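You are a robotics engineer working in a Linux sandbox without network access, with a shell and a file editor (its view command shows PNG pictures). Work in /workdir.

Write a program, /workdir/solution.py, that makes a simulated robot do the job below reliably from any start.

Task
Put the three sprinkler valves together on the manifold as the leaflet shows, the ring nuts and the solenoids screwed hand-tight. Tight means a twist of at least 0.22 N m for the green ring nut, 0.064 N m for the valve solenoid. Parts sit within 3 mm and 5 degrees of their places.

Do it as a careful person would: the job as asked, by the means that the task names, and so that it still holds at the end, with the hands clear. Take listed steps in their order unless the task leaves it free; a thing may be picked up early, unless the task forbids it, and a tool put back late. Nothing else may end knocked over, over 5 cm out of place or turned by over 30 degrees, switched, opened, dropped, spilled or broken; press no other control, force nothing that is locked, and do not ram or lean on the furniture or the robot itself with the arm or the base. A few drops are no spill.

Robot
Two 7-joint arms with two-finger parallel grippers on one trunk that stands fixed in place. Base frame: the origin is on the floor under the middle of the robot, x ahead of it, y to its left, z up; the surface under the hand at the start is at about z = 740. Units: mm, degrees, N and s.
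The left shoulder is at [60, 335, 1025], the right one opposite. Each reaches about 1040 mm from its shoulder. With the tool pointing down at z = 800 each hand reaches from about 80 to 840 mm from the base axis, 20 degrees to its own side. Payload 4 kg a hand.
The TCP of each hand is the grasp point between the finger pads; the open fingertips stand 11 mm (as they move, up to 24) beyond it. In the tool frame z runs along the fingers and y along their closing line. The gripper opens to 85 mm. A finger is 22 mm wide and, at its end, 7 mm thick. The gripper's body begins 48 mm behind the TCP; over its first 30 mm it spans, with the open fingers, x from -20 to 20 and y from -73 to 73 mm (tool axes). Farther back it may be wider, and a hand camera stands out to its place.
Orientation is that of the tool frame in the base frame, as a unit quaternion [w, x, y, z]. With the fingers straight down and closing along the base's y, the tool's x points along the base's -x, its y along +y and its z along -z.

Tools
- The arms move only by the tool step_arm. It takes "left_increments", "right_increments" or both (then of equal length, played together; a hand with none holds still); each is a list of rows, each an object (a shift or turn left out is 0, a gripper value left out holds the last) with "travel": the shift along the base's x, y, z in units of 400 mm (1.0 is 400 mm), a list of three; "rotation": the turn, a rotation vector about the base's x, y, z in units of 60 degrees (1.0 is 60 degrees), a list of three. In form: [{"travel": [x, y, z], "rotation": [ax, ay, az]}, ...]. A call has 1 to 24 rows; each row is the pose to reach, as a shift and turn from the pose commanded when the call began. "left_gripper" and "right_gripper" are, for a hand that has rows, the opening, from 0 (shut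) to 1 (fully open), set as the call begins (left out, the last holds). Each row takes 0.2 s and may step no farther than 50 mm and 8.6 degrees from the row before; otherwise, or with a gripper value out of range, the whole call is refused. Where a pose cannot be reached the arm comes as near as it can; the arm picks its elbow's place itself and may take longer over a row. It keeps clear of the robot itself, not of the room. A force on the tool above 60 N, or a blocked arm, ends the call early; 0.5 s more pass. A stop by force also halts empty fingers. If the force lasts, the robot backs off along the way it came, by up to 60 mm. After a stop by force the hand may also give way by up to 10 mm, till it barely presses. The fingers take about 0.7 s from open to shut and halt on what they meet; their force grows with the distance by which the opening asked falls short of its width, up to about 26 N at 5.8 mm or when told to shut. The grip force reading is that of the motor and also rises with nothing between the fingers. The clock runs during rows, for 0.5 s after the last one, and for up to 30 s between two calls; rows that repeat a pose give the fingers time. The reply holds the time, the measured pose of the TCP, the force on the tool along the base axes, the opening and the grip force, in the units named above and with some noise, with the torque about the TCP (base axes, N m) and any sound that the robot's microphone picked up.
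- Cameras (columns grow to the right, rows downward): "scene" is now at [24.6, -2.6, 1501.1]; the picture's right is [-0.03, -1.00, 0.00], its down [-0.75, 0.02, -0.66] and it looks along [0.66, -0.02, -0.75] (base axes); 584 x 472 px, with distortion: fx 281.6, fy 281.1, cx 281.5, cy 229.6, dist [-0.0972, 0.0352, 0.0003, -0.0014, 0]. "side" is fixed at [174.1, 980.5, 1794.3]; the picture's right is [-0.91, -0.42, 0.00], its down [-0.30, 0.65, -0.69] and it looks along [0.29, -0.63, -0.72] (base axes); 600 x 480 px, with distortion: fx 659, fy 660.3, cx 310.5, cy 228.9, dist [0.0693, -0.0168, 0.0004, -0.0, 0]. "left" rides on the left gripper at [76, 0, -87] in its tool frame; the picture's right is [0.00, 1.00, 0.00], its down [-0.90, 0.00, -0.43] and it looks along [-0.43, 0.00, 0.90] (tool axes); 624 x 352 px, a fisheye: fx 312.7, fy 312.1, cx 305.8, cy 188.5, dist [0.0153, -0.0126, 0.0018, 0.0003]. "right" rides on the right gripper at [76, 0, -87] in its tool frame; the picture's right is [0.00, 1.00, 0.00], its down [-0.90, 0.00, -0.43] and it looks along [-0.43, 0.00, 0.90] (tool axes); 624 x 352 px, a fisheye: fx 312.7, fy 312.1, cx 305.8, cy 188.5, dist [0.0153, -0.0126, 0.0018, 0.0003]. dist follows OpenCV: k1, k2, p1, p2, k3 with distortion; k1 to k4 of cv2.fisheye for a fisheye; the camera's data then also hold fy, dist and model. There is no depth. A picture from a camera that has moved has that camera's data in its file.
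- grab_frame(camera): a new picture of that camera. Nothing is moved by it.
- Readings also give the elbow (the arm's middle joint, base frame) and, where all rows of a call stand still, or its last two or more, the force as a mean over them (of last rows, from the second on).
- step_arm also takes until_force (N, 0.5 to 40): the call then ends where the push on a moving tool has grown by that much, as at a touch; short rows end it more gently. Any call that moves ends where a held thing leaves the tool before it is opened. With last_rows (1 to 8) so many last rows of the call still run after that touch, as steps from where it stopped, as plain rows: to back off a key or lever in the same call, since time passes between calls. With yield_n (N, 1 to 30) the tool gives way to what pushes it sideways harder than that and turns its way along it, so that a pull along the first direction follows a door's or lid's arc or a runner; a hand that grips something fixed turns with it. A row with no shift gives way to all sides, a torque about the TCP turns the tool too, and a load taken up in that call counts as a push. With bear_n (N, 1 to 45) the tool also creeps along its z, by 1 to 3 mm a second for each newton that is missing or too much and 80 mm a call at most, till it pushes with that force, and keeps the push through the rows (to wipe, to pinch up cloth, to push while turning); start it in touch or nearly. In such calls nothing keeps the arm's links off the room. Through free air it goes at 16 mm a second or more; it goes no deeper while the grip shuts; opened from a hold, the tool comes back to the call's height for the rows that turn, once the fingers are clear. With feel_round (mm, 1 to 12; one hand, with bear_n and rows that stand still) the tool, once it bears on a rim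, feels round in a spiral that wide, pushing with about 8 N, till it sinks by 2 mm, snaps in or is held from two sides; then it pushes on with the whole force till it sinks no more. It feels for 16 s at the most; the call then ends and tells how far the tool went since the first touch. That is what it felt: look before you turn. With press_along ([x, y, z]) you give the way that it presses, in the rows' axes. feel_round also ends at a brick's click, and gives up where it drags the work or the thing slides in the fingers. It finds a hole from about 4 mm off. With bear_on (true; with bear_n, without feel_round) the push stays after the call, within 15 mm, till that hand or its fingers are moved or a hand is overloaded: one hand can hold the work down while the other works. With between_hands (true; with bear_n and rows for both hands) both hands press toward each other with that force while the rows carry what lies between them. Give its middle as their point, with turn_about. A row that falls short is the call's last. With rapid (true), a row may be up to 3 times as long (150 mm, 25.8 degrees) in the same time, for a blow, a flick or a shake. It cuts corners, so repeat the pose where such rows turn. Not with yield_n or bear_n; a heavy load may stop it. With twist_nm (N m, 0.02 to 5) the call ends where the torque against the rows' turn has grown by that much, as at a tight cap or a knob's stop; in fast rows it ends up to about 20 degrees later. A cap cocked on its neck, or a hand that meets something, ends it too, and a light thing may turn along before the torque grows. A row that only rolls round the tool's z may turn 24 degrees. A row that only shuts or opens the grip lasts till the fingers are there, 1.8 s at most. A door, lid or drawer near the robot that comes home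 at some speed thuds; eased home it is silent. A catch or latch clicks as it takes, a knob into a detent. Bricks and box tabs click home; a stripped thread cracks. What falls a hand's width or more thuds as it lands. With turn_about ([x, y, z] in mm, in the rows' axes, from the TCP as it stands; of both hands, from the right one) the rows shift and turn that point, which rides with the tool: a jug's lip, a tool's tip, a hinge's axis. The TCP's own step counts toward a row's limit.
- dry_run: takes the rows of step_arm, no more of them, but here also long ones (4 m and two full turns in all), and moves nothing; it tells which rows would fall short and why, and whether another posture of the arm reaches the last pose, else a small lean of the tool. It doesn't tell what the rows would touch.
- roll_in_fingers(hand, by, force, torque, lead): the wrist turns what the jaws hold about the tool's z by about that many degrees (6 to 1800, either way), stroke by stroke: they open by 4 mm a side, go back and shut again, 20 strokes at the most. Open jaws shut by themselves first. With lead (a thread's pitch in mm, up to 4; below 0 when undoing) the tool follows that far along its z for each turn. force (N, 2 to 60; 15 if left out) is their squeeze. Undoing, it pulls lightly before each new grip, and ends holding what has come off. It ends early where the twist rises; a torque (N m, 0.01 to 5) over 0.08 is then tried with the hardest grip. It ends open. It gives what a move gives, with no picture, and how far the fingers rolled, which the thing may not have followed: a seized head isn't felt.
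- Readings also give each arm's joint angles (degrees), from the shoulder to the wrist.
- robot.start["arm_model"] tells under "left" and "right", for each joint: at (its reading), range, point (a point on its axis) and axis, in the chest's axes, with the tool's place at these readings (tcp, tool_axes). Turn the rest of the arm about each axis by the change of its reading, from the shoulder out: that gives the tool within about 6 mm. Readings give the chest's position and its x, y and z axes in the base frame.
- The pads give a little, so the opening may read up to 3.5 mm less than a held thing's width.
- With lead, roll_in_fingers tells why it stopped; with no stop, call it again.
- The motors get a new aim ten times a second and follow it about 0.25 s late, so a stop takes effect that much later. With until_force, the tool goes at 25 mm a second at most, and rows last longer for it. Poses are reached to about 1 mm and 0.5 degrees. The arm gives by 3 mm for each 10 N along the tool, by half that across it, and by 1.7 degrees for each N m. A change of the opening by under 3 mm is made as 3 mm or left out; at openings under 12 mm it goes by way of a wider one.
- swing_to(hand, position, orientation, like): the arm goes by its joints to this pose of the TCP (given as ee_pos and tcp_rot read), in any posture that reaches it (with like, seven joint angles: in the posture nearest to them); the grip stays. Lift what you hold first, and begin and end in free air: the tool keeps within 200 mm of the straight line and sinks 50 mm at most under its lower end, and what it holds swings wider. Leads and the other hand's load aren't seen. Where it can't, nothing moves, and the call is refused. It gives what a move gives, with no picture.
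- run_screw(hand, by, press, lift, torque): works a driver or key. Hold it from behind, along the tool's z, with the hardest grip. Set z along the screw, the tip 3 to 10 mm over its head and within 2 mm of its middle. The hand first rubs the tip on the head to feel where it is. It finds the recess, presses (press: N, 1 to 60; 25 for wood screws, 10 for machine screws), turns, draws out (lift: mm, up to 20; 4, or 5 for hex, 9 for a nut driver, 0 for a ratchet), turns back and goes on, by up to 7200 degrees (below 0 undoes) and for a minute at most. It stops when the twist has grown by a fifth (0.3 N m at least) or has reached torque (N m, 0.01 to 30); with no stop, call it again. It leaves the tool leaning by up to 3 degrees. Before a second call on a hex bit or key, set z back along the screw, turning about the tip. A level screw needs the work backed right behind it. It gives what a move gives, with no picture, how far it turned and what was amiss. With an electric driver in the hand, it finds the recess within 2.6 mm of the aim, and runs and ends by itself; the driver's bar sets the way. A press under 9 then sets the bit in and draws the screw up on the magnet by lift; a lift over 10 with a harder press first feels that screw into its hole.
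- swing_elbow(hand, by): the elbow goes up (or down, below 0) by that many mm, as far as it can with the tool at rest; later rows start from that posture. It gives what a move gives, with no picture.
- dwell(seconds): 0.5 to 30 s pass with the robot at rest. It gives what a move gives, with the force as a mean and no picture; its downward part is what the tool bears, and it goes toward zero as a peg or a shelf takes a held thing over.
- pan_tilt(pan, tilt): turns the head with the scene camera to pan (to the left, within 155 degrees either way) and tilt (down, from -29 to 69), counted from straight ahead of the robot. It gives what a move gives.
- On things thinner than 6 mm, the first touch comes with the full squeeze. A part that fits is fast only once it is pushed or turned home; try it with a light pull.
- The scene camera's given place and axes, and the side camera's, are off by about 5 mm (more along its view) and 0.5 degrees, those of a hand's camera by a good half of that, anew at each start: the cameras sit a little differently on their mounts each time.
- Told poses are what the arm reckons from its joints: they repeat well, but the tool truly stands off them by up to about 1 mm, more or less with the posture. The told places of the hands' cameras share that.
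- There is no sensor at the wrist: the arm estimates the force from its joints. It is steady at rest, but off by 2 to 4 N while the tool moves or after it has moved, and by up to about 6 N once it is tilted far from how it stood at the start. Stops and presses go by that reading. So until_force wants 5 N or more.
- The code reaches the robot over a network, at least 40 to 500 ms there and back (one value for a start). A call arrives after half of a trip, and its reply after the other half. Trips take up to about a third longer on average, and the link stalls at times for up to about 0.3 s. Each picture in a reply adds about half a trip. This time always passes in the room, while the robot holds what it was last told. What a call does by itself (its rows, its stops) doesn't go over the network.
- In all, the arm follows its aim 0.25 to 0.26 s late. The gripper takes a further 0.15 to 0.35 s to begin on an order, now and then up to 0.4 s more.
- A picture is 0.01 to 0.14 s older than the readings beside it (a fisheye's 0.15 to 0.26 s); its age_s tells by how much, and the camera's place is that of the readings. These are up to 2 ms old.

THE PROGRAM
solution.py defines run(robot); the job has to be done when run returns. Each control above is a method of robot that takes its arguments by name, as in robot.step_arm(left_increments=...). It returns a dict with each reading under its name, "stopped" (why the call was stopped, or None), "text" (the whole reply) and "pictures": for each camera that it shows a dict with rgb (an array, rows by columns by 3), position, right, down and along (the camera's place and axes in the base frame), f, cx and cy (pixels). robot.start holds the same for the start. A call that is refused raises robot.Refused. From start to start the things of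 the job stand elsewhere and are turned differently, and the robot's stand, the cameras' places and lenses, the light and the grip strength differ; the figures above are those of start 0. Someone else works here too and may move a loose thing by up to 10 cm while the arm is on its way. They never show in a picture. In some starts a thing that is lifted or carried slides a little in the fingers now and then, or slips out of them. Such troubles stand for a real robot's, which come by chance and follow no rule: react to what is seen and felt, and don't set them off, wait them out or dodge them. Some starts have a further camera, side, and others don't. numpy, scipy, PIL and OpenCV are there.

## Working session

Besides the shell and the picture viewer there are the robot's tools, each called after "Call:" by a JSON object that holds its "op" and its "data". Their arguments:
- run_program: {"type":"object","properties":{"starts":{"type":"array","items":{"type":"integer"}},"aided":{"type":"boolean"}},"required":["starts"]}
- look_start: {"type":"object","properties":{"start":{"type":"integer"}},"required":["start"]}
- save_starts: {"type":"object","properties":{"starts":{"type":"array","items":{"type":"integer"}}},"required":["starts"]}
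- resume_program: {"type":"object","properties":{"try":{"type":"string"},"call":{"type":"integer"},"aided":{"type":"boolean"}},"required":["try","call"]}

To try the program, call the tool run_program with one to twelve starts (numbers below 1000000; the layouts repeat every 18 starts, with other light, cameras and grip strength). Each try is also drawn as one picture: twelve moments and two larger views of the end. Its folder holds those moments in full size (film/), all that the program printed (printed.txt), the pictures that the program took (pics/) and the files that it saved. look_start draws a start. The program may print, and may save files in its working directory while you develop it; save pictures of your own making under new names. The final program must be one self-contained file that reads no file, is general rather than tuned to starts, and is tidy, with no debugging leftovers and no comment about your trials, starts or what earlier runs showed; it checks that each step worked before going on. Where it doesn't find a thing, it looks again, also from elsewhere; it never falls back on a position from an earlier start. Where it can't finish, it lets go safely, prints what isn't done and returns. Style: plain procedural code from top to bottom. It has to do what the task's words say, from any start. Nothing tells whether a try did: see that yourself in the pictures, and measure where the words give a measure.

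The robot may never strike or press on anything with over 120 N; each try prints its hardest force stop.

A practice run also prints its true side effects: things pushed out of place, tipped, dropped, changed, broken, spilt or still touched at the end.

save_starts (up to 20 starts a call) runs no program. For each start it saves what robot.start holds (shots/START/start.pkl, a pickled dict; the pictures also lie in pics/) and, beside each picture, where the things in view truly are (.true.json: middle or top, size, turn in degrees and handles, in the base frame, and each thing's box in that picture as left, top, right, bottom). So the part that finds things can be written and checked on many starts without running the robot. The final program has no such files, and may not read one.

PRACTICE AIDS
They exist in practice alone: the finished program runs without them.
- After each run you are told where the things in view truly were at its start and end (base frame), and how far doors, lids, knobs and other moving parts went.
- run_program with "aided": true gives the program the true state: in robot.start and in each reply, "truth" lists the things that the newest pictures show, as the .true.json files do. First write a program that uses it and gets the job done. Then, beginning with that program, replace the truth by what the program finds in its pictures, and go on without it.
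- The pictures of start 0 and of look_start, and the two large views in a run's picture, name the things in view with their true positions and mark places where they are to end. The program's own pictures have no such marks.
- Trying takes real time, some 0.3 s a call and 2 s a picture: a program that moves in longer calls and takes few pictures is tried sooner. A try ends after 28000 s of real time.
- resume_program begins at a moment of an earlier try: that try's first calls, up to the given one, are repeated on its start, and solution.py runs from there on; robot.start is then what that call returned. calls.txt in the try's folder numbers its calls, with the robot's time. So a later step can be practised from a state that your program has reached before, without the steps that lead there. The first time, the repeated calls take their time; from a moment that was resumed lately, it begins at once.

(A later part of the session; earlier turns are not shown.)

```bash
cd /workdir; cat src/c_edges.py src/d_arm.py
```

```text
# ---------------------------------------------------------------- fine measuring by edges

def rectangle(x, half_x, half_y, count):
    """Points and tangents along the sides of a level rectangle."""
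    along = np.linspace(-0.85, 0.85, count)[:, None]
    ex, ey = heading(0), heading(90)
    return ([(x * ex + along * half_x * ex + side * half_y * ey, ex) for side in (-1, 1)]
            + [(x * ex + along * half_y * ey + side * half_x * ex, ey) for side in (-1, 1)])


@lru_cache(maxsize=None)
def creases(kind):
    """The circles, as (radius, height), along which a round thing's surface bends or changes its colour."""
    colours, circles = [ring[4] for ring in SHAPES[kind]] + [None], []
    for r, z in {(r, z) for bottom, top, outer, inner, _ in SHAPES[kind] for r in (outer, inner) for z in (bottom, top) if r}:
        beside = np.array([[r + out, 0, z + up - length(kind) / 2] for out in (-0.3, 0.3) for up in (-0.3, 0.3)])
        a, b, c, d = (colours[ring] for ring in ring_at(kind, beside))
        if (a, b) != (c, d) and (a, c) != (b, d):
            circles.append((r, z))
    return sorted(circles)


def edges(kind, eye):
    """The edges that show from 'eye', as points and tangents in the thing's own frame."""
    if kind == "holder":
        lines = rectangle(0, HOLDER_SIZE[0] / 2, HOLDER_SIZE[1] / 2, 30)
        for x in HOLES:
            lines += rectangle(x, HOLE_WIDTH / 2, HOLE_WIDTH / 2, 6)
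    else:
        lines = []
        for bottom, top, outer, _, _ in SHAPES[kind]:
            graze = np.degrees(np.arccos(min(1.0, outer / (np.hypot(eye[0], eye[1]) + 1e-9))))
            heights = (np.arange(bottom + 1, top - 0.9, 1.5) - length(kind) / 2)[:, None] * UP
            lines += [(outer * heading(bearing(eye) + side * graze) + heights, UP) for side in (-1, 1)]
        outward = np.array([heading(angle) for angle in np.arange(0, 360, 7.5)])
        lines += [(r * outward + (z - length(kind) / 2) * UP, np.cross(UP, outward)) for r, z in creases(kind)]
    points = np.vstack([line for line, _ in lines])
    tangents = np.vstack([np.broadcast_to(tangent, line.shape) for line, tangent in lines])
    if kind == "holder":
        return points, tangents
    shown = (ring_at(kind, points[:, None] + unit(eye - points)[:, None] * np.arange(0.7, 60, 0.7)[:, None]) < 0).all(1)
    return points[shown], tangents[shown]


def edges_in_view(view, kind, middle, frame):
    """A thing's edges that a picture shows: points in the thing's frame, their pixels and their normals."""
    points, tangents = edges(kind, (view["position"] - middle) @ frame)
    pixels = project(view, middle + points @ frame.T)
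    along = unit(project(view, middle + (points + 0.1 * tangents) @ frame.T) - pixels)
    shown = in_sight(view, pixels)
    return points[shown], pixels[shown], along[shown, ::-1] * [1, -1]


def strongest_edges(view, pixels, normals, span):
    """The strongest edge along each normal within 'span' pixels, and whether there is one."""
    steps = np.arange(-span - 0.75, span + 0.76, 0.25)
    line = pixels[:, None] + steps[:, None] * normals[:, None]
    values = sum(sample(view["smooth"], line + k * normals[:, None, ::-1] * [1, -1]) for k in (-1, 0, 1)) / 3
    slope = np.linalg.norm(values[:, 6:] - values[:, :-6], axis=2)
    peak, rows = np.clip(slope.argmax(1), 1, slope.shape[1] - 2), np.arange(len(pixels))
    before, top, after = slope[rows, peak - 1], slope[rows, peak], slope[rows, peak + 1]
    offset = steps[peak + 3] + 0.25 * np.clip(0.5 * (before - after) / (before - 2 * top + after - 1e-9), -1, 1)
    return pixels + offset[:, None] * normals, (top >= before) & (top >= after) & (top > 5)


def best_shift(view, kind, middle, frame, shifts):
    """The shift that lays a thing's edges best on the picture's, and how strong these are."""
    _, pixels, normals = edges_in_view(view, kind, middle, frame)
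    if len(pixels) < 15:
        return np.zeros(3), 0.0
    moved = pixels + (project(view, middle + shifts) - project(view, middle))[:, None]
    ahead, behind = (np.log(sample(view["smooth"], moved + side * normals) + 20) for side in (1, -1))
    strength = np.minimum(np.linalg.norm(ahead - behind, axis=2), 0.35).mean(1)
    return shifts[strength.argmax()], strength.max()


def fit_edges(kind, views, place, start, spans):
    """Adjusts the values 'start' till the edges fit; place(values, view) gives the view, the thing's middle and its frame.

    Gives the values and the share of the edges that were found where they belong.
    """
    values = np.array(start, float)
    for span in spans:
        pairs, expected = [], 0
        for view in views:
            seen, middle, frame = place(values, view)
            points, pixels, normals = edges_in_view(seen, kind, middle, frame)
            if len(points):
                pixels, found = strongest_edges(seen, pixels, normals, span)
                pairs.append((view, points[found], pixels[found], normals[found]))
                expected += len(points)
        if sum(len(pair[1]) for pair in pairs) < 15:
            return values, 0.0

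        def misses(trial):
            out = [0.03 * (trial - start)]
            for view, points, pixels, normals in pairs:
                seen, middle, frame = place(trial, view)
                out.append(((project(seen, middle + points @ frame.T) - pixels) * normals).sum(1))
            return np.concatenate(out)

        result = least_squares(misses, values, loss="cauchy", f_scale=span / 4, max_nfev=15)
        values = result.x
    return values, np.sum(abs(result.fun[len(values):]) < 0.9) / expected


def measure(view, kind, middle, axis, within):
    """Measures a round thing at a known height; gives its middle, its axis and the share of its edges found."""
    def place(values, seen):
        return seen, middle + [*values[:2], 0], turned(values[2]) @ frame

    frame = frame_along(axis, heading(45))
    shift, _ = best_shift(view, kind, middle, frame, grid(within, 0.5))
    values, share = fit_edges(kind, [view], place, [*shift[:2], 0], (2, 2, 1.5) if abs(axis[2]) > 0.99 else (4, 3, 2, 1.5))
    return middle + [*values[:2], 0], turned(values[2]) @ axis, share


def coil_axis(view, middle):
    """The axis of a lying spring: the picture changes most along it, and least along the coils."""
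    def change(points, way):
        ahead, behind = (sample(view["smooth"], project(view, points + side * 0.7 * heading(way))) for side in (1, -1))
        return np.abs(ahead - behind).mean()

    top = middle + grid(4, 0.5) + 0.8 * radius("spring") * unit(view["position"] - middle)
    return heading(max(range(0, 180, 5), key=lambda way: change(top, way) / (change(top, way + 90) + 1)))


def measure_loose(view, part):
    """A loose part as measured by its edges, with how well it then fits the picture; 0 where they don't show."""
    kind, middle, axis, share = part["kind"], part["at"], part["axis"], 1.0
    if kind == "spring" and not standing(part):
        axis = coil_axis(view, middle)
    else:
        middle, axis, share = measure(view, kind, middle, axis, 4 if in_holder(part) else 2.5)
    _, strength = best_shift(view, kind, middle, frame_along(axis, heading(45)), grid(1, 0.5))
    fit = part["gain"] * strength ** (0.5 if kind == "spring" else 1.5) * (1.12 if standing(part) else 1)
    log("  guess", kind, middle, "lean", angle_between(axis, UP), "share", share, "fit", float(fit))  #dbg
    return {**part, "at": middle, "axis": axis, "fit": fit if share > 0.3 else 0.0}


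def remounted(view, error):
    """The view from a camera that sits off its told place by error[:3] and is turned by error[3:], in its own axes."""
    return {**view, "position": view["position"] + error[:3] @ view["axes"],
            "axes": Rotation.from_rotvec(error[3:6], degrees=True).as_matrix() @ view["axes"]}


# ---------------------------------------------------------------- the hands and the room they need

def command(name, **arguments):
    world["reply"] = getattr(world["robot"], name)(**arguments)
    return world["reply"]


def reading(hand, name):
    return np.array(world["reply"][f"{hand}_{name}"], float)


def opening(hand):
    return float(world["reply"][f"{hand}_grip_width"])


def other(hand):
    return "right" if hand == "left" else "left"


def tool(hand):
    """The measured place and frame of a hand."""
    return reading(hand, "ee_pos"), Rotation.from_quat(np.roll(reading(hand, "tcp_rot"), -1)).as_matrix()


def tool_frame(yaw, tilt):
    sin, cos = np.sin(np.radians(tilt)), np.cos(np.radians(tilt))
    return np.column_stack([-cos * heading(yaw) - sin * UP, heading(yaw + 90), sin * heading(yaw) - cos * UP])


def pose_of(hand):
    position, frame = tool(hand)
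    yaw = bearing(frame[:, 1]) - 90
    return np.array([*position, yaw, np.degrees(np.arctan2(frame[:, 2] @ heading(yaw), -frame[2, 2]))])


def shifted(pose, shift):
    return pose + [*shift, 0, 0]


def facing(hand, place, roll):
    """The yaw at which the wrist has this roll over a place; its roll runs from 5 to 355."""
    return bearing(at_height(place, 0) - SHOULDER[hand]) + roll


def finger_tip(width):
    return np.interp(width, (0, 29, 45, 59, 74, 85), (24.3, 23.7, 22.0, 19.1, 15.0, 10.9))


@lru_cache(maxsize=None)
def hand_blocks(width):
    """The hand as blocks of points in the tool frame; the first six are the fingers."""
    tip, half = finger_tip(width), width / 2
    boxes = [((-11, half, tip - 38), (11, half + 7.5, tip), 4),
             ((-14, half + 2, tip - 50), (14, half + 20, tip - 28), 7),
             ((-20, half + 4, -80), (20, 47 + 0.31 * width, tip - 45), 10),
             ((-42, 0, -140), (42, 45, -75), 15), ((60, 0, -120), (102, 17, -78), 12),
             ((-60, 0, -175), (80, 48, -135), 16), ((-50, 0, -340), (50, 50, -175), 25)]
    blocks = []
    for low, high, step in boxes:
        ticks = [np.linspace(a, b, int(np.ceil((b - a) / step)) + 1) for a, b in zip(low, high)]
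        points = np.stack(np.meshgrid(*ticks), -1).reshape(-1, 3)
        blocks += [points, points * [1, -1, 1]]
    return blocks


def hand_points(width, held=None):
    """Points all over a hand and what it holds, in the tool frame."""
    load = [hull_points(held["kind"], held["at"], held["axis"])] if held else []
    return np.vstack(hand_blocks(int(round(width))) + load)


def arm_joints(hand, pose):
    """Where the shoulder, the elbow, the wrist and the TCP of an arm are, with its elbow up."""
    line = pose[:3] - WRIST * tool_frame(*pose[3:])[:, 2] - SHOULDER[hand]
    reach, side = np.linalg.norm(line), unit(np.cross(UP, line))
    along = (UPPER_ARM ** 2 - FOREARM ** 2 + reach ** 2) / (2 * reach)
    elbow = unit(line) * along + np.cross(unit(line), side) * np.sqrt(max(UPPER_ARM ** 2 - along ** 2, 0))
    return np.array([SHOULDER[hand], SHOULDER[hand] + elbow, SHOULDER[hand] + line, pose[:3]])


def posture(hand, pose):
    """An arm with its elbow up: its reach, the twist, bend and roll of its wrist, and the elbow's height."""
    frame, (shoulder, elbow, wrist, _) = tool_frame(*pose[3:]), arm_joints(hand, pose)
    forearm, side = unit(wrist - elbow), unit(np.cross(UP, wrist - shoulder))
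    hinge = unit(np.cross(forearm, frame[:, 2]))
    roll = np.degrees(np.arctan2(np.cross(frame[:, 1], hinge) @ frame[:, 2], hinge @ frame[:, 1])) % 360
    return np.linalg.norm(wrist - shoulder), angle_between(side, hinge), angle_between(forearm, frame[:, 2]), roll, elbow[2]


def resting_pose(hand):
    return np.array([*PARK[hand], facing(hand, PARK[hand], 180), 0])


@lru_cache(maxsize=None)
def rest_of_robot(hand):
    """Points along the trunk, and along the other arm at its rest."""
    joints = np.vstack([at_height(SHOULDER[other(hand)], TABLE), arm_joints(other(hand), resting_pose(other(hand)))])
    return np.vstack([np.linspace(joints[:-1], joints[1:], 12).reshape(-1, 3), np.linspace(TABLE * UP, 1550 * UP, 20)])


def clear_of_robot(hand, pose):
    joints = arm_joints(hand, pose)
    links = np.linspace(joints[:-1], joints[1:], 9).reshape(-1, 1, 3)
    return np.sum((links - rest_of_robot(hand)) ** 2, axis=-1).min() > 130 ** 2


def pulled_in(hand, pose):
    """The pose, moved toward or away from the shoulder till the arm spans it."""
    line = pose[:3] - WRIST * tool_frame(*pose[3:])[:, 2] - SHOULDER[hand]
    limits = [np.sqrt(max(reach ** 2 - line[2] ** 2, 150 ** 2)) for reach in (REACH[0] + 1, REACH[1] - 1)]
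    out = np.hypot(line[0], line[1])
    return shifted(pose, (np.clip(out, *limits) - out) * unit(at_height(line, 0)))


def can_reach(hand, pose):
    """Whether an arm reaches a pose, leaning into it from upright, with some room left in its joints."""
    if not (REACH[0] + 4 < posture(hand, pose)[0] < REACH[1] - 4 and clear_of_robot(hand, shifted(pose, 30 * UP))):
        return False
    for tilt in np.linspace(pose[4], 0, 1 + int(abs(pose[4]) / 15)):
        _, twist, bend, roll, _ = posture(hand, pulled_in(hand, np.array([*pose[:4], tilt])))
        if not (twist < 120 and 12 + twist / 8 < bend < 97 and 30 < roll < 330):
            return False
    return True


# ---------------------------------------------------------------- a map of heights

def cell_of(points):
    cells = np.round((np.asarray(points)[..., :2] - MAP_CORNER) / MAP_CELL).astype(int)
    return tuple(np.moveaxis(np.clip(cells, 0, np.array(MAP_SIZE) - 1), -1, 0))


@lru_cache(maxsize=None)
def map_places():
    x, y = np.meshgrid(*[np.arange(size) * MAP_CELL for size in MAP_SIZE], indexing="ij")
    return np.dstack([x + MAP_CORNER[0], y + MAP_CORNER[1], np.full(MAP_SIZE, TABLE)])


def footprint(points):
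    """The map's cells under a convex thing."""
    mask = np.zeros(MAP_SIZE, np.uint8)
    cv2.fillConvexPoly(mask, cv2.convexHull(np.column_stack(cell_of(points)[::-1]).astype(np.int32)), 1)
    return mask > 0


def grown(layer, margin):
    size = 2 * int(round(margin / MAP_CELL)) + 1
    return cv2.dilate(layer.astype(np.float32), cv2.getStructuringElement(cv2.MORPH_ELLIPSE, (size, size)))


def shrunk(layer, margin):
    return -grown(-layer.astype(np.float32), margin)


def on_fixture(name, x, y, z):
    """A point given in the frame of the manifold or the holder."""
    return at_height(world[name]["at"] + turned(world[name]["yaw"]) @ [x, y, 0], z)


def valve_place(valve, z):
    return on_fixture("manifold", (valve - 1) * VALVE_PITCH, 0, z)


def hole_place(hole):
    """The middle of a solenoid that stands in a hole of the holder."""
    return on_fixture("holder", hole, 0, HOLDER_TOP - SHAPES["solenoid"][0][1] + length("solenoid") / 2)


def block(name, low, high, top):
    return np.array([on_fixture(name, x, y, z) for x in np.linspace(low[0], high[0], 5) for y in (low[1], high[1])
                     for z in (TABLE, top)])


def fixtures():
    """The manifold, with what is built on it, and the holder: as convex sets of points."""
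    half = np.array(HOLDER_SIZE) / 2
    solids = [block("manifold", *BOARD), block("manifold", *PIPE), block("holder", -half, half, HOLDER_TOP)]
    for valve, count in enumerate(world["built"]):
        x = (valve - 1) * VALVE_PITCH
        solids.append(block("manifold", (x - 16, -55), (x + 16, 50), TABLE + 48))
        solids.append(np.array([valve_place(valve, TABLE + z) + 26 * heading(angle) for angle in range(0, 360, 20) for z in (0, 66)]))
        solids += [hull_points(kind, valve_place(valve, SEAT[kind] + length(kind) / 2), UP) for kind in STACK[:count]]
    return solids


def room_heights():
    """The heights of what is neither a part nor a fixture: the walls, the leaflet and odds and ends."""
    seen = grown(shrunk(world["bare"], 4), 4).astype(np.uint8)
    _, label, stats, _ = cv2.connectedComponentsWithStats(seen, connectivity=4)
    seen = label == 1 + stats[1:, cv2.CC_STAT_AREA].argmax()
    rows, columns = (np.nonzero(count > 0.2 * count.max())[0] for count in (seen.sum(1), seen.sum(0)))
    top = np.zeros(MAP_SIZE, bool)
    top[rows[0]:rows[-1] + 1, columns[0]:columns[-1] + 1] = True
    unknown = grown(shrunk(top & ~seen, 8), 8).astype(np.uint8)
    heights = np.where(unknown, TABLE + 55, TABLE).astype(np.float32)
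    count, label, stats, _ = cv2.connectedComponentsWithStats(unknown)
    for patch in (label == i for i in range(1, count) if stats[i, cv2.CC_STAT_AREA] * MAP_CELL ** 2 > 25000):
        front = shrunk(np.where(patch.any(0), patch.argmax(0), MAP_SIZE[0])[None], 40)
        behind = (np.arange(MAP_SIZE[0])[:, None] - front) * MAP_CELL
        heights[patch], top[patch] = TABLE + np.minimum(275, 15 + 2.2 * behind[patch]), False
    heights[rows[-1] + int(16 / MAP_CELL):] = heights[:, :max(columns[0] - int(60 / MAP_CELL), 0)] = 2000
    return heights, top


def height_map(hand, without=None, berth=150):
    """The top of everything that a hand must keep clear of, the other hand at its rest included."""
    if "room" not in world:
        return np.full(MAP_SIZE, TABLE + 275, np.float32)
    heights = world["room"].copy()
    loose = [hull_points(part["kind"], part["at"], part["axis"]) for part in world["parts"] if part is not without]
    column = np.array([PARK[other(hand)] + berth * heading(angle) + 500 * UP for angle in range(0, 360, 30)])
    for points in fixtures() + loose + [column]:
        np.maximum(heights, points[:, 2].max(), out=heights, where=footprint(points))
    return heights


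def headroom(heights, points, pose):
    """How far a hand at this pose could still sink."""
    placed = pose[:3] + points @ tool_frame(*pose[3:]).T
    return np.min(placed[:, 2] - heights[cell_of(placed)])


# ---------------------------------------------------------------- moving

def between(start, end, step):
    """Poses along a straight line, the start left out."""
    change = end - start
    count = int(max(1, np.ceil(np.linalg.norm(change[:3]) / step), np.ceil(np.linalg.norm(change[3:]) / 7.5)))
    return [start + change * k / count for k in range(1, count + 1)]


def rows_for(hand, poses):
    """The rows that lead a hand through these poses; their turns go on past half a turn."""
    (position, frame), rows, turn = tool(hand), [], np.zeros(3)
    for pose in poses:
        short = Rotation.from_matrix(tool_frame(*pose[3:]) @ frame.T).as_rotvec(degrees=True)
        long = short - 360 * unit(short)
        turn = short if np.linalg.norm(short - turn) <= np.linalg.norm(long - turn) else long
        rows.append({"travel": ((pose[:3] - position) / 400).tolist(), "rotation": (turn / 60).tolist()})
    return rows


def still_rows(count):
    return [{"travel": [0, 0, 0], "rotation": [0, 0, 0]}] * count


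def step(hand, rows, **options):
    """One call of step_arm; notes when a held part has gone."""
    reply = command("step_arm", **{f"{hand}_increments": rows}, **options)
    held = world["held"]
    log("step", hand, len(rows), options, pose_of(hand), "w", opening(hand), "F", reading(hand, "wrist_force"), reply["stopped"] or "", notes())  #dbg
    if held and held["hand"] == hand and opening(hand) < held["width"] - 4:
        world["held"], world["lost"] = None, {**held, "place": tool(hand)[0]}
        raise RuntimeError(f"the {held['kind']} slipped out of the fingers")
    return reply


def set_grip(hand, width):
    step(hand, still_rows(4), **{f"{hand}_gripper": min(width / 85, 1.0)})


def slide(hand, goal, pace=12.0):
    """Goes straight to a pose nearby and settles there."""
    start = pose_of(hand)
    path = between(start, np.array([*goal[:3], start[3] + wrapped(goal[3] - start[3]), goal[4]]), pace)
    for first in range(0, len(path), 22):
        poses = path[first:first + 22]
        step(hand, rows_for(hand, poses + 2 * poses[-1:]))


def feel(hand, goal, beyond=0.0):
    """Sinks gently to a pose, or that far beyond it, till it touches something; gives how far above the pose it ended."""
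    for _ in range(2):
        start, end = shifted(goal, (tool(hand)[0][2] - goal[2]) * UP), shifted(goal, -beyond * UP)
        path = [start] + between(start, end, max(2.0, (start[2] - end[2]) / 20))
        stopped = step(hand, rows_for(hand, path + 2 * path[-1:]), until_force=7)["stopped"]
        if not stopped or tool(hand)[0][2] - goal[2] < 6:
            break
    return tool(hand)[0][2] - goal[2]


def lift(hand, height):
    slide(hand, pulled_in(hand, shifted(pose_of(hand), height * UP)), 8)


def raise_elbow(hand):
    if reading(hand, "elbow")[2] < posture(hand, pose_of(hand))[4] - (45 if hand == "left" else 20):
        log("elbow", hand, reading(hand, "elbow"), posture(hand, pose_of(hand))[4])  #dbg
        command("swing_elbow", hand=hand, by=300)


def sweep(hand, corners, level):
    """Poses on one level, in arcs about the shoulder from corner to corner."""
    ends, arc = [np.array([apart(pose, SHOULDER[hand]), facing(hand, pose, 0), *pose[3:]]) for pose in corners], []
    for start, end in zip(ends, ends[1:]):
        change = end - start
        span = np.hypot(change[0], np.radians(change[1]) * max(start[0], end[0]))
        count = int(max(np.ceil(span / 25), np.ceil(np.linalg.norm(change[2:]) / 7.5)))
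        arc += [start + change * k / count for k in range(count)]
    return [pulled_in(hand, np.array([*at_height(SHOULDER[hand] + out * heading(way), level), yaw, tilt]))
            for out, way, yaw, tilt in arc + ends[-1:]]


def straightened(pose, pivot=0.0):
    """The pose with its lean taken out, turned about a point that far behind the TCP."""
    return np.array([*at_height(pose[:3] - pivot * tool_frame(*pose[3:])[:, 2], pose[2]), pose[3], 0])


def joints_allow(hand, path):
    """Whether the wrist can follow a path that begins where the hand is."""
    reach, twist, bend, roll, _ = np.array([posture(hand, pose) for pose in path]).T
    actual = 180 + reading(hand, "joint angles")[6] * (-1 if hand == "left" else 1)
    roll = np.degrees(np.unwrap(np.radians(roll)))
    roll += 360 * np.round((actual - roll[0]) / 360)
    return (np.all((roll > min(15, roll[0] - 5)) & (roll < max(345, roll[0] + 5))) and np.all(twist < max(150, twist[0] + 5))
            and np.all((bend > min(8, bend[0] - 2)) & (bend < max(113, bend[0] + 2))))


def routes(hand, goal, width):
    """The ways to a pose that are clear of everything: up, across on one level, and down; the shortest first."""
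    start, held = pose_of(hand), world["held"]
    heights = grown(height_map(hand, berth=90), 16)
    points = hand_points(max(width, opening(hand)), held if held and held["hand"] == hand else None)
    turn = wrapped(goal[3] - start[3])
    ends = [np.array([*goal[:3], start[3] + turn + whole, goal[4]]) for whole in (0, -360 * np.sign(turn))]
    ways = [[start, end] for end in ends] + [[start, straightened(start, pivot), straightened(end, pivot), end]
                                             for pivot in (0, WRIST / 2, WRIST) for end in ends]
    low, high = sorted((start[2], goal[2]))
    for level in [*np.arange(high, 1130, 15), *np.arange(high - 40, low - 40, -40).clip(low)]:
        for corners in ways:
            across = sweep(hand, corners, level)
            if (all(headroom(heights, points, pose) > 12 and clear_of_robot(hand, pose) for pose in across[::-1])
                    and joints_allow(hand, [start] + across + corners[-1:])):
                path = between(start, across[0], 25) + across[:1]
                for pose in across[1:]:
                    path += between(path[-1], pose, 40)
                yield path + across[-1:] + between(across[-1], corners[-1], 25)


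def can_follow(hand, poses):
    """Asks the robot whether an arm can go along these poses."""
    some = poses[::-1][::len(poses) // 24 + 1][::-1]
    text = world["robot"].dry_run(**{f"{hand}_increments": rows_for(hand, some)})["text"]
    if "fall short" in text: log("DRY", text[text.index("(row"):][:150], len(some), reading(hand, "joint angles"), poses[-1], posture(hand, poses[-1]))  #dbg
    return "fall short" not in text


def plan_route(hand, goal, width):
    """The best route to a pose that the arm can follow, or None."""
    return next((path for path in islice(routes(hand, goal, width), 0, 24, 3) if can_follow(hand, path)), None)


def travel(hand, goal, width=None):
    """Takes a hand to a pose, clear of everything; it opens to 'width' as it sets off."""
    raise_elbow(hand)
    path = plan_route(hand, goal, width or 0)
    if path is None:
        raise RuntimeError(f"no clear way for the {hand} hand")
    options = {f"{hand}_gripper": min(width / 85, 1.0)} if width else {}
    while path:
        poses, path = path[:22], path[22:]
        if not can_follow(hand, poses):
            raise RuntimeError(f"the {hand} arm cannot follow its way")
        reply = step(hand, rows_for(hand, poses + ([] if path else 2 * poses[-1:])), **options)
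        if np.linalg.norm(tool(hand)[0] - poses[-1][:3]) > 8:
            raise RuntimeError(f"the {hand} hand did not arrive: {reply['stopped']}")
        raise_elbow(hand)


def park(hand):
    if apart(tool(hand)[0], PARK[hand]) > 10:
        travel(hand, resting_pose(hand), 85)
```

```bash
cd /workdir; cat src/e_look.py
```

```text
# ---------------------------------------------------------------- looking

def look(hand):
    """A picture from a hand's camera, with its colours read and the fingers masked."""
    reply = world["robot"].grab_frame(camera=hand)
    world["truth"] = reply.get("truth")  #dbg
    picture = reply["pictures"][hand]
    view = {"rgb": np.asarray(picture["rgb"]), "position": np.array(picture["position"], float),
            "axes": np.array([picture["right"], picture["down"], picture["along"]], float), "dist": list(picture["dist"]),
            "focal": np.array([picture["f"], picture["fy"]]), "centre": np.array([picture["cx"], picture["cy"]])}
    view = remounted(view, world["mount"].get(hand, np.zeros(6)))
    view["open"] = np.pad(np.ones(np.array(view["rgb"].shape[:2]) - 6, np.float32), 3)
    position, frame = tool(hand)
    for points in hand_blocks(round(opening(hand)))[:6]:
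        hide(view, "open", position + points @ frame.T)
    if hand not in world["table colour"]:
        world["table colour"][hand] = table_colour(view["rgb"])
    read_colours(view, world["table colour"][hand])
    keep_view(hand, view)  #dbg
    return view


def mark_ground(view):
    """Masks the pixels in which the table top shows unless something lies on it."""
    rows, columns = np.indices(view["open"].shape)
    cells = cell_of(on_plane(view, np.dstack([columns, rows]), TABLE))
    view["ground"] = view["open"] * (grown(~world["top"], 6) == 0)[cells]
    for points in fixtures():
        hide(view, "ground", points)


def note_parts(view):
    """Brings the list of loose parts up to date with a picture; gives those that it shows."""
    def trust(part):
        return part["shown"] ** 4 / max(part["range"], 260)

    def gone(part):
        there = match_part(view, part["kind"], part["at"], part["axis"], grid(0, 1))
        return there["shown"] > 0.9 and there["bare"] > 0.85 and there["range"] < 1.2 * max(part["range"], 400)

    view["ground"] = view["open"]
    holes = [match_part(view, "solenoid", hole_place(hole), UP, grid(3, 1)) for hole in HOLES]
    mark_ground(view)
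    found = find_parts(view)
    if world["upset"]:
        for part in found:
            hide(view, "ground", hull_points(part["kind"], part["at"], part["axis"]))
        found += [{**part, "free": 0.7} for part in find_parts(view)
                  if part["kind"] in world["upset"] and all(apart(part["at"], known["at"]) > 26 for known in found)]
    found = [part for part in found if world["room"][cell_of(part["at"])] < TABLE + (30 if fallen(part) else 60)]
    found += [part for part in holes if part["likeness"] > 0.3 and part["shown"] > 0.9 and part["range"] < 500]
    world["parts"] = [part for part in world["parts"] if not gone(part)]
    for part in found:
        near = [known for known in world["parts"] if apart(known["at"], part["at"]) < 26]
        if all(1.1 * trust(part) > trust(known) for known in near):
            world["parts"] = [known for known in world["parts"] if apart(known["at"], part["at"]) >= 26] + [part]
    return found


def note_table(views, covered):
    """Adds the bare table in these views, and what lies under the things in 'covered', to the map of the room."""
    for view in views:
        pixels = project(view, map_places())
        steep = unit(view["position"] - map_places())[..., 2] > 0.45
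        world["bare"] |= steep & in_sight(view, pixels) & (sample(view["bare"], pixels) > 0.75)
    for points in covered:
        world["bare"] |= grown(footprint(points), 14) > 0
    world["room"], world["top"] = room_heights()


def survey():
    """Looks over the whole table with both hands, from other angles each time."""
    views, skew = [], (0, 35, -35)[world["surveys"] % 3]
    world["surveys"] += 1
    if world["surveys"] > 1:
        park("left")
    stations = {"right": ((380, -220, 0), (620, -170, -22)),
                "left": ((400, 130, 0), (600, 130, -22), (620, 440, -22), (400, 470, 0))}
    for hand, places in stations.items():
        for x, y, tilt in places:
            travel(hand, np.array([x, y, 1060, facing(hand, (x, y), 180 + skew), tilt]), 85)
            views.append(look(hand))
        if hand == "right":
            park(hand)
    for name, turn in (("manifold", 360), ("holder", 180)):
        rough = find_fixture(views, name, (550, 100), 480, 4, range(0, turn, 4))
        best = find_fixture(views, name, rough["at"], 200, 2, rough["yaw"] + np.arange(-5, 5.1))
        log("fixture", name, rough, best)  #dbg
        if best["fit"] > 0.45:
            world[name] = best
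        elif name not in world:
            raise RuntimeError(f"the {name} was not found")
    note_table(views, fixtures())
    for part in world["parts"]:
        part["range"] = 700.0
    for view in views:
        note_parts(view)
    note_table([], [hull_points(part["kind"], part["at"], part["axis"]) for part in world["parts"] if part["free"] > 0.85])
    log_parts()  #dbg


def overlook(hand, place, height, roll):
    """A clear pose from which a hand's camera has a place in the upper middle of its picture."""
    heights, points = grown(height_map(hand), 10), hand_points(opening(hand), world["held"])
    poses = [np.array([*(place + tool_frame(yaw, tilt) @ [0.27 * (back + 87) - 76, 0, -back]), yaw, tilt])
             for back in (height, height + 40) for yaw in (facing(hand, place, roll), facing(hand, place, 180))
             for tilt in (0, -10, 10, -20, 20, -30)]
    clear = [pose for pose in poses if headroom(heights, points, pose) > 10]
    if not clear:
        raise RuntimeError("no room to look")
    return next((pose for pose in clear if can_reach(hand, pose)), pulled_in(hand, clear[0]))


def look_around(hand, place):
    """Looks from high up for parts that have moved away from a place."""
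    travel(hand, overlook(hand, at_height(place, TABLE), 270, 180), 85)
    note_parts(look(hand))
    log_parts()  #dbg


def measure_holder(views, error=None):
    """Measures the holder by its edges; given a first guess of it, also how the camera sits on its mount.

    Gives that error of the mount, or None where too little of the holder shows.
    """
    def place(values, view):
        seen = view if error is None else remounted(view, values[3:])
        return seen, at_height(values, HOLDER_TOP), turned(values[2])

    start = [*world["holder"]["at"][:2], world["holder"]["yaw"], *([] if error is None else error)]
    values, share = fit_edges("holder", views, place, start, (12, 9, 6, 4, 3, 2, 2))
    log("holder", values, share)  #dbg
    if share < 0.45:
        return None
    world["holder"] = {"at": at_height(values, 0), "yaw": values[2]}
    return values[3:]


def calibrate(hand):
    """Finds how a hand's camera really sits, from pictures of the holder at several rolls of the wrist."""
    views, middle = [], on_fixture("holder", 0, 0, HOLDER_TOP)
    for roll, height in ((180, 220), (120, 120), (50, 170), (235, 130), (305, 170)):
        travel(hand, overlook(hand, middle, height, roll), 85)
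        views.append(look(hand))
    world["holder"] = find_fixture(views, "holder", middle, 230, 2, world["holder"]["yaw"] + np.arange(-30, 30.1, 1.5))
    error = measure_holder(views, np.zeros(6))
    if error is None:
        survey()
        raise RuntimeError("the holder is not where it was seen")
    world["mount"][hand] = error


def guide(valve):
    """What a valve shows to centre its next part on."""
    return ("valve", "diaphragm", "valve", "bonnet", "bonnet", "solenoid")[world["built"][valve]]


def measure_on_valve(view, valve, kind, within):
    """Measures something seated in a valve; gives its middle, or None if it isn't there."""
    middle, _, share = measure(view, kind, valve_place(valve, SEAT[kind] + length(kind) / 2), UP, within)
    log("on valve", valve, kind, middle, middle - valve_place(valve, middle[2]), "share", share)  #dbg
    return middle if share > 0.25 else None


def locate_manifold(hand):
    """Measures where the manifold stands, from one picture of all of it."""
    roll = (world["manifold"]["yaw"] + 90 - facing(hand, valve_place(1, 0), 0) - 90) % 180 + 90
    travel(hand, overlook(hand, on_fixture("manifold", 0, 10, TABLE + 50), 210, roll))
    view = look(hand)
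    rough = find_fixture([view], "manifold", world["manifold"]["at"], 280, 2, world["manifold"]["yaw"] + np.arange(-30, 30.1, 1.5))
    log("manifold", rough)  #dbg
    if rough["fit"] < 0.4:
        raise RuntimeError("the manifold is not where it was seen")
    world["manifold"] = rough
    found = {valve: measure_on_valve(view, valve, guide(valve), 8) for valve in range(3)}
    found = {valve: at_height(middle, 0) for valve, middle in found.items() if middle is not None}
    if len(found) > 1:
        first, last = min(found), max(found)
        row = (found[last] - found[first]) / (last - first)
        if abs(np.linalg.norm(row) - VALVE_PITCH) < 2.5:
            world["manifold"] = {"at": found[first] + (1 - first) * row, "yaw": bearing(row)}


def measure_held(view, doubted):
    """Hides the held part in a view; where it is doubted, first measures how far it has slid along the fingers."""
    held = world["held"]
    position, frame = tool(held["hand"])
    middle, axis, shift = position + frame @ held["taken at"], frame @ held["axis"], np.zeros(3)
    if doubted:
        shift, _ = best_shift(view, held["kind"], middle, frame_along(axis, frame[:, 1]), np.arange(-6, 6.1, 0.4)[:, None] * frame[:, 2])
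    held["at"] = held["taken at"] + shift @ frame
    log("held", held["kind"], "shift", shift @ frame[:, 2], truth_held())  #dbg
    hide(view, "open", hull_points(held["kind"], middle + shift, axis))
```

```bash
cd /workdir; cat src/f_job.py
```

```text
# ---------------------------------------------------------------- planning a grip

def grasp(part, yaw, tilt, offset=0, slack=20):
    """A way to take a part: the hand's pose, the width that it will hold, and the opening that it comes with."""
    kind, frame, lean = part["kind"], tool_frame(yaw, tilt), abs(np.sin(np.radians(tilt)))
    if standing(part):
        width, level = GRIP[kind][0], GRIP[kind][1] + 5 + 7 * lean
    elif abs(frame[:, 1] @ part["axis"]) > 0.7:
        width, level = length(kind), length(kind) / 2
    else:
        width, level = WAIST[kind]
    point = part["at"] + (level - length(kind) / 2) * part["axis"]
    overlap = 5 if standing(part) else min(7.7 - 3 * lean, (point[2] - TABLE - 2 - 11 * lean) / -frame[2, 2])
    position = point + offset * heading(yaw) - (finger_tip(width) - overlap) * frame[:, 2]
    return {"pose": np.array([*position, yaw, tilt]), "width": width, "opening": width + slack}


def margin_maps(heights):
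    return [grown(heights, margin) for margin in (2, 6, 10, 16)]


def crowding(maps, points, pose):
    """0 where a hand has ample room, more as it has less, and infinite where it doesn't fit."""
    return (np.inf, 8, 3, 1, 0)[sum(headroom(heights, points, pose) > 0 for heights in maps)]


def awkwardness(hand, pose):
    """A small cost for a wrist that is rolled far from its middle or from where it is."""
    roll, now = posture(hand, pose)[3], posture(hand, pose_of(hand))[3]
    return (abs(roll - 180) / 150) ** 3 + abs(roll - now) / 300


def grasp_options(part, useful):
    """Grips as (cost, yaw, tilt, offset): those that bring a part on, or those that only serve to shift it."""
    lean, foot = angle_between(part["axis"], UP), bearing(-part["axis"])
    if useful and standing(part):
        return [(0, yaw, 0, 0) for yaw in range(0, 360, 15)]
    if useful and part["kind"] == "solenoid":
        return [(0, foot, 25, 0), (0.3, foot, 33, 0), (1, foot, 40, 0), (0.5, foot + 180, -45, 0), (0.5, foot + 180, -38, 0)]
    if useful:
        turns = [(0, tilt, tilt - TABLE_TILTS[0]) for tilt in (0, 15, 25, 33, 40)]
        turns += [(180, tilt, TABLE_TILTS[1] - tilt) for tilt in (-15, -30, -45, -55)]
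        return [(abs(tilt) / 60 + max(0, min(lean, 95) - turn) / 8, yaw + side, tilt, 0) for side, tilt, turn in turns
                if turn > min(lean, 95) - 12 for yaw in (range(0, 360, 30) if lean > 170 else [foot])]
    if not 10 < lean < 170:
        return [(abs(tilt) / 8, yaw, tilt, 0) for tilt in (0, -12, 12, -22, 22, -32) for yaw in range(0, 360, 15)]
    offsets = (0, -9, 7, 14) if part["kind"] == "solenoid" else (0, -6, 6)
    across = [(abs(tilt) / 12 + abs(offset) / 4, foot + side, tilt, offset * np.cos(np.radians(side)))
              for side in (0, 180) for tilt in (0, -15, 15, -30, 28, -42) for offset in offsets]
    endways = [(2 + abs(tilt) / 8, foot + side, tilt, offset) for side in (90, 270) for tilt in (0, -20, 20) for offset in (0, -4, 4)]
    return across + (endways if abs(lean - 90) < 5 else [])


def grasps(hand, part, maps, useful):
    """The grips on a part that a hand can reach and has room for, each with its cost, the best first."""
    ways = []
    for cost, yaw, tilt, offset in grasp_options(part, useful):
        pose = grasp(part, yaw, tilt, offset)["pose"]
        if can_reach(hand, pose):
            failures = [failed for side, failed in world["failed"] if side == hand and apart(failed, pose) < 40]
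            cost += awkwardness(hand, pose) + sum(3 + 6 * (abs(wrapped(failed[3:] - pose[3:])).max() < 20) for failed in failures)
            for extra, slack in ((0, 20), (1, 13), (3, 7)):
                way = grasp(part, yaw, tilt, offset, slack)
                ways.append({**way, "cost": cost + extra + crowding(maps, hand_points(way["opening"]), pose)})
    return sorted((way for way in ways if np.isfinite(way["cost"])), key=lambda way: way["cost"])


def gripped(part, pose):
    """How a part lies in a hand that shuts on it in this pose."""
    frame = tool_frame(*pose[3:])
    axis = part["axis"] @ frame
    return {"kind": part["kind"], "at": (part["at"] - pose[:3]) @ frame * [1, 0, 1], "tilt": pose[4],
            "axis": unit(axis * ([0, 1, 0] if abs(axis[1]) > 0.7 else [1, 0, 1]))}


def upright_tilt(held):
    return np.degrees(np.arctan2(-held["axis"][0], -held["axis"][2]))


def holding_pose(held, middle, yaw, tilt=None):
    """The pose that has a held part's middle at a place; with no tilt given, the part is upright there."""
    tilt = upright_tilt(held) if tilt is None else tilt
    return np.array([*(middle - tool_frame(yaw, tilt) @ held["at"]), yaw, tilt])


def holder_ways(hand, held, maps):
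    """The ways to stand a solenoid in a free hole that the worker can reach, as (cost, hole, yaw), the best first."""
    ways = []
    for hole in HOLES:
        part = {"kind": "solenoid", "at": hole_place(hole), "axis": UP}
        if all(apart(known["at"], part["at"]) > 25 for known in world["parts"]) and grasps(world["worker"], part, maps, True):
            for yaw in range(0, 360, 10):
                pose = holding_pose(held, part["at"], yaw)
                if can_reach(hand, pose) and can_reach(hand, shifted(pose, 35 * UP)):
                    _, twist, bend, roll, _ = posture(hand, pose)
                    strain = twist / 90 + abs(bend - 60) / 40 + (abs(roll - 180) / 130) ** 3
                    ways.append((crowding(maps, hand_points(GRIP["solenoid"][2]), shifted(pose, -3 * UP)) + strain, hole, yaw))
    return [way for way in sorted(ways) if np.isfinite(way[0])]


def holder_costs(maps):
    """For each hand and lean of its grip on a lying solenoid: how much harder than the easiest it is to stand it up."""
    part, costs = {"kind": "solenoid", "at": np.zeros(3), "axis": heading(0)}, {}
    for hand in SHOULDER:
        for _, yaw, tilt, _ in grasp_options(part, True):
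            ways = holder_ways(hand, gripped(part, grasp(part, yaw, tilt)["pose"]), maps[hand])
            costs[hand, tilt] = ways[0][0] if ways else np.inf
    return {key: cost - min(*costs.values(), 20) for key, cost in costs.items()}


def useful_grasps(hand, part, maps, onward):
    """The grips that bring a part to its valve, a lying solenoid into the holder, or a fallen part upright; the best first."""
    ways = grasps(hand, part, maps, True) if hand == world["worker"] or not standing(part) else []
    if part["kind"] == "solenoid" and not standing(part):
        ways = [{**way, "cost": way["cost"] + onward[hand, way["pose"][4]]} for way in ways]
    return sorted((way for way in ways if np.isfinite(way["cost"])), key=lambda way: way["cost"])


def plans(part, hands):
    """The ways for these hands to take a part, each marked with whether it brings the part on, the best first."""
    ways, maps = [], {hand: margin_maps(height_map(hand, part)) for hand in SHOULDER}
    onward = holder_costs(maps) if part["kind"] == "solenoid" and not standing(part) else None
    for hand in hands:
        doubt = 20 * max(0.0, 0.45 - part["likeness"]) + 14 * (part["free"] < 0.85)
        extra = doubt + 20 * (not standing(part)) + (hand != world["worker"])
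        for useful, found in ((True, useful_grasps(hand, part, maps[hand], onward)), (False, grasps(hand, part, maps[hand], False))):
            ways += [{**way, "cost": way["cost"] + extra + 12 * (not useful), "hand": hand, "part": part, "useful": useful}
                     for way in found[:1]]
    return sorted(ways, key=lambda way: way["cost"])


def choose(kind):
    """The easiest way to take a part of this kind, or None."""
    ways = [way for part in world["parts"] if part["kind"] == kind for way in plans(part, SHOULDER)]
    return min(ways, key=lambda way: way["cost"], default=None)


# ---------------------------------------------------------------- taking and setting down

def forget(part):
    world["parts"] = [known for known in world["parts"] if known is not part]


def find_again(view, part):
    """The part, freshly measured in a close picture; None if it has gone from its place."""
    near = [found for found in note_parts(view) if found["kind"] == part["kind"] and apart(found["at"], part["at"]) < 26]
    if not near:
        return None
    part, guesses = near[0], near[:1]
    if part["kind"] in world["upset"] and not in_holder(part):
        guesses = [match_resting(view, part["kind"], project(view, part["at"]), lean) for lean in rests(part["kind"])]
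    best = max((measure_loose(view, guess) for guess in guesses), key=lambda guess: guess["fit"])
    if best["fit"] <= 0:
        return None
    part.update(best)
    log("measured", part["kind"], part["at"], "lean", angle_between(part["axis"], UP), bearing(part["axis"]), "like", part["likeness"], truth_near(part["kind"], part["at"]))  #dbg
    return part


def take(way):
    """Looks closely at a part and takes it; gives the way in which it did."""
    hand, kind, failed = way["hand"], way["part"]["kind"], world["failed"]
    world["failed"] = failed + [(hand, way["pose"])]
    travel(hand, overlook(hand, way["part"]["at"], 85, posture(hand, straightened(way["pose"]))[3]), way["opening"])
    part = find_again(look(hand), way["part"])
    if part is None:
        forget(way["part"])
        look_around(hand, way["part"]["at"])
        raise RuntimeError(f"the {kind} is not where it was seen")
    world["failed"] = failed
    ways = plans(part, [hand])
    if not ways:
        raise RuntimeError(f"no room for the fingers at the {kind}")
    way = ways[0]
    log("GRASP", kind, hand, way["pose"], way["useful"], "cost", way["cost"], "opening", way["opening"])  #dbg
    world["failed"] = failed + [(hand, way["pose"])]
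    travel(hand, pulled_in(hand, shifted(way["pose"], 42 * UP)), way["opening"])
    if feel(hand, way["pose"]) > 2.5:
        lift(hand, 30)
        raise RuntimeError(f"the fingers met something on their way to the {kind}")
    set_grip(hand, 0)
    if abs(opening(hand) - way["width"]) > 2.5:
        set_grip(hand, way["opening"])
        lift(hand, 30)
        raise RuntimeError(f"the fingers missed the {kind}")
    forget(part)
    world["failed"] = failed
    held = gripped(part, pose_of(hand))
    world["held"] = {**held, "taken at": held["at"], "hand": hand, "width": opening(hand), "from holder": in_holder(part)}
    lift(hand, 30)
    return way


def let_go(width):
    """Opens the hand that holds a part, and lifts it clear."""
    hand, world["held"] = world["held"]["hand"], None
    set_grip(hand, width)
    lift(hand, 30)


def placed(kind, middle, axis):
    """A part as the robot itself has left it."""
    return {"kind": kind, "at": middle, "axis": axis, "likeness": 1.0, "shown": 1.0, "free": 1.0, "range": 400.0}


def come_to_rest(kind, spot, axis):
    """A part as it settles on the table after it was let go at this lean."""
    axis = leaning(min(RESTS[kind], key=lambda lean: abs(lean - angle_between(axis, UP))), bearing(axis))
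    return placed(kind, at_height(spot, TABLE + resting_height(kind, axis)), axis)


def free_spots(hand, kind):
    """Places on the table with room for a part, the roomy and near ones first."""
    clear = (world["top"] & (height_map(hand) <= TABLE)).astype(np.uint8)
    room, spots = cv2.distanceTransform(clear, cv2.DIST_L2, 5)[::12, ::12] * MAP_CELL, map_places()[::12, ::12]
    cost = np.linalg.norm(spots - tool(hand)[0], axis=-1) - 5 * np.minimum(room, 90)
    free = room > radius(kind) + 22
    return spots[free][np.argsort(cost[free])]


def set_down(righting=False):
    """Sets the held part on a free spot from which it can be brought on: as it lay, or as upright as the hand can turn it."""
    held = world["held"]
    hand, kind = held["hand"], held["kind"]
    tilt = np.clip(upright_tilt(held), *TABLE_TILTS) if righting else held["tilt"]
    height = TABLE + 0.5 - np.min((hand_points(held["width"], held) - held["at"]) @ tool_frame(0, tilt)[2])
    maps, points = {side: margin_maps(height_map(side)) for side in SHOULDER}, hand_points(held["width"] + 16)
    onward = holder_costs(maps) if kind == "solenoid" else None
    for spot in free_spots(hand, kind):
        poses = [holding_pose(held, at_height(spot, height), yaw, tilt) for yaw in range(0, 360, 30)]
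        poses = [pose for pose in poses if can_reach(hand, pose) and crowding(maps[hand], points, pose) == 0]
        for pose in sorted(poses, key=lambda pose: awkwardness(hand, pose)):
            part = come_to_rest(kind, spot, tool_frame(*pose[3:]) @ held["axis"])
            if not any(way["cost"] < 2.2 for side in SHOULDER for way in useful_grasps(side, part, maps[side], onward)):
                if standing(part):
                    break
            elif plan_route(hand, pulled_in(hand, shifted(pose, 20 * UP)), 0):
                log("SET DOWN", kind, pose, "lean", angle_between(tool_frame(*pose[3:]) @ held["axis"], UP), posture(hand, pose))  #dbg
                travel(hand, pulled_in(hand, shifted(pose, 20 * UP)))
                feel(hand, pose, 7)
                world["parts"].append(part)
                let_go(held["width"] + 16)
                return
    raise RuntimeError(f"no free spot for the {kind}")


def lower_into(middle, yaw, entry):
    """Lowers the held part upright to a place from 'entry' above it; tells whether it came to rest there."""
    hand, pose = world["held"]["hand"], holding_pose(world["held"], middle, yaw)
    slide(hand, shifted(pose, (entry + 13) * UP))
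    slide(hand, shifted(pose, (entry + 4) * UP), 3)
    short = feel(hand, pose, 9)
    log("lowered", middle, "short", short, "lateral", (tool(hand)[0] - pose[:3])[:2])  #dbg
    if not -7.5 < short < 2.2:
        slide(hand, shifted(pose, (entry + 13) * UP), 6)
    return -7.5 < short < 2.2


def nudges():
    """Where to aim beside a measured hole, go by go."""
    return [np.zeros(3)] * 2 + [1.1 * heading(angle) for angle in (0, 180, 90, 270)]


def stand_in_holder():
    """Stands the held solenoid in the holder, so that it can be taken from above."""
    held = world["held"]
    hand = held["hand"]
    for _, hole, yaw in holder_ways(hand, held, margin_maps(height_map(hand)))[:12]:
        if plan_route(hand, holding_pose(held, hole_place(hole) + 35 * UP, yaw), 0):
            break
    else:
        raise RuntimeError("no way to stand the solenoid in the holder")
    log("holder way", hand, hole, yaw, held["tilt"], posture(hand, holding_pose(held, hole_place(hole), yaw)))  #dbg
    for go, nudge in enumerate(nudges()):
        travel(hand, holding_pose(held, hole_place(hole) + 35 * UP, yaw))
        view = look(hand)
        measure_held(view, go % 2)
        measure_holder([view])
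        if lower_into(hole_place(hole) + 1.5 * nudge, yaw, SHAPES["solenoid"][0][1]):
            world["parts"].append(placed("solenoid", hole_place(hole), UP))
            let_go(GRIP["solenoid"][2])
            return
    world["mount"].pop(hand, None)
    raise RuntimeError("the solenoid does not go into the holder")


def make_ready(hand):
    """Gets the other hand out of the way, and this one's camera measured."""
    park(other(hand))
    if hand not in world["mount"]:
        calibrate(hand)


def fetch(kind):
    """Gets a part of this kind upright into the worker's hand."""
    for _ in range(8):
        way = choose(kind)
        if way is None:
            world["upset"].add(kind)
            survey()
            way = choose(kind)
        if way is None:
            raise RuntimeError(f"no {kind} within reach")
        log("CHOICE", kind, way["part"]["at"], way["hand"], way["pose"], way["useful"], way["cost"])  #dbg
        make_ready(way["hand"])
        way = take(way)
        if way["useful"] and standing(way["part"]):
            return
        if way["useful"] and kind == "solenoid":
            stand_in_holder()
        else:
            set_down(way["useful"])
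    raise RuntimeError(f"the {kind} could not be brought to hand")
```

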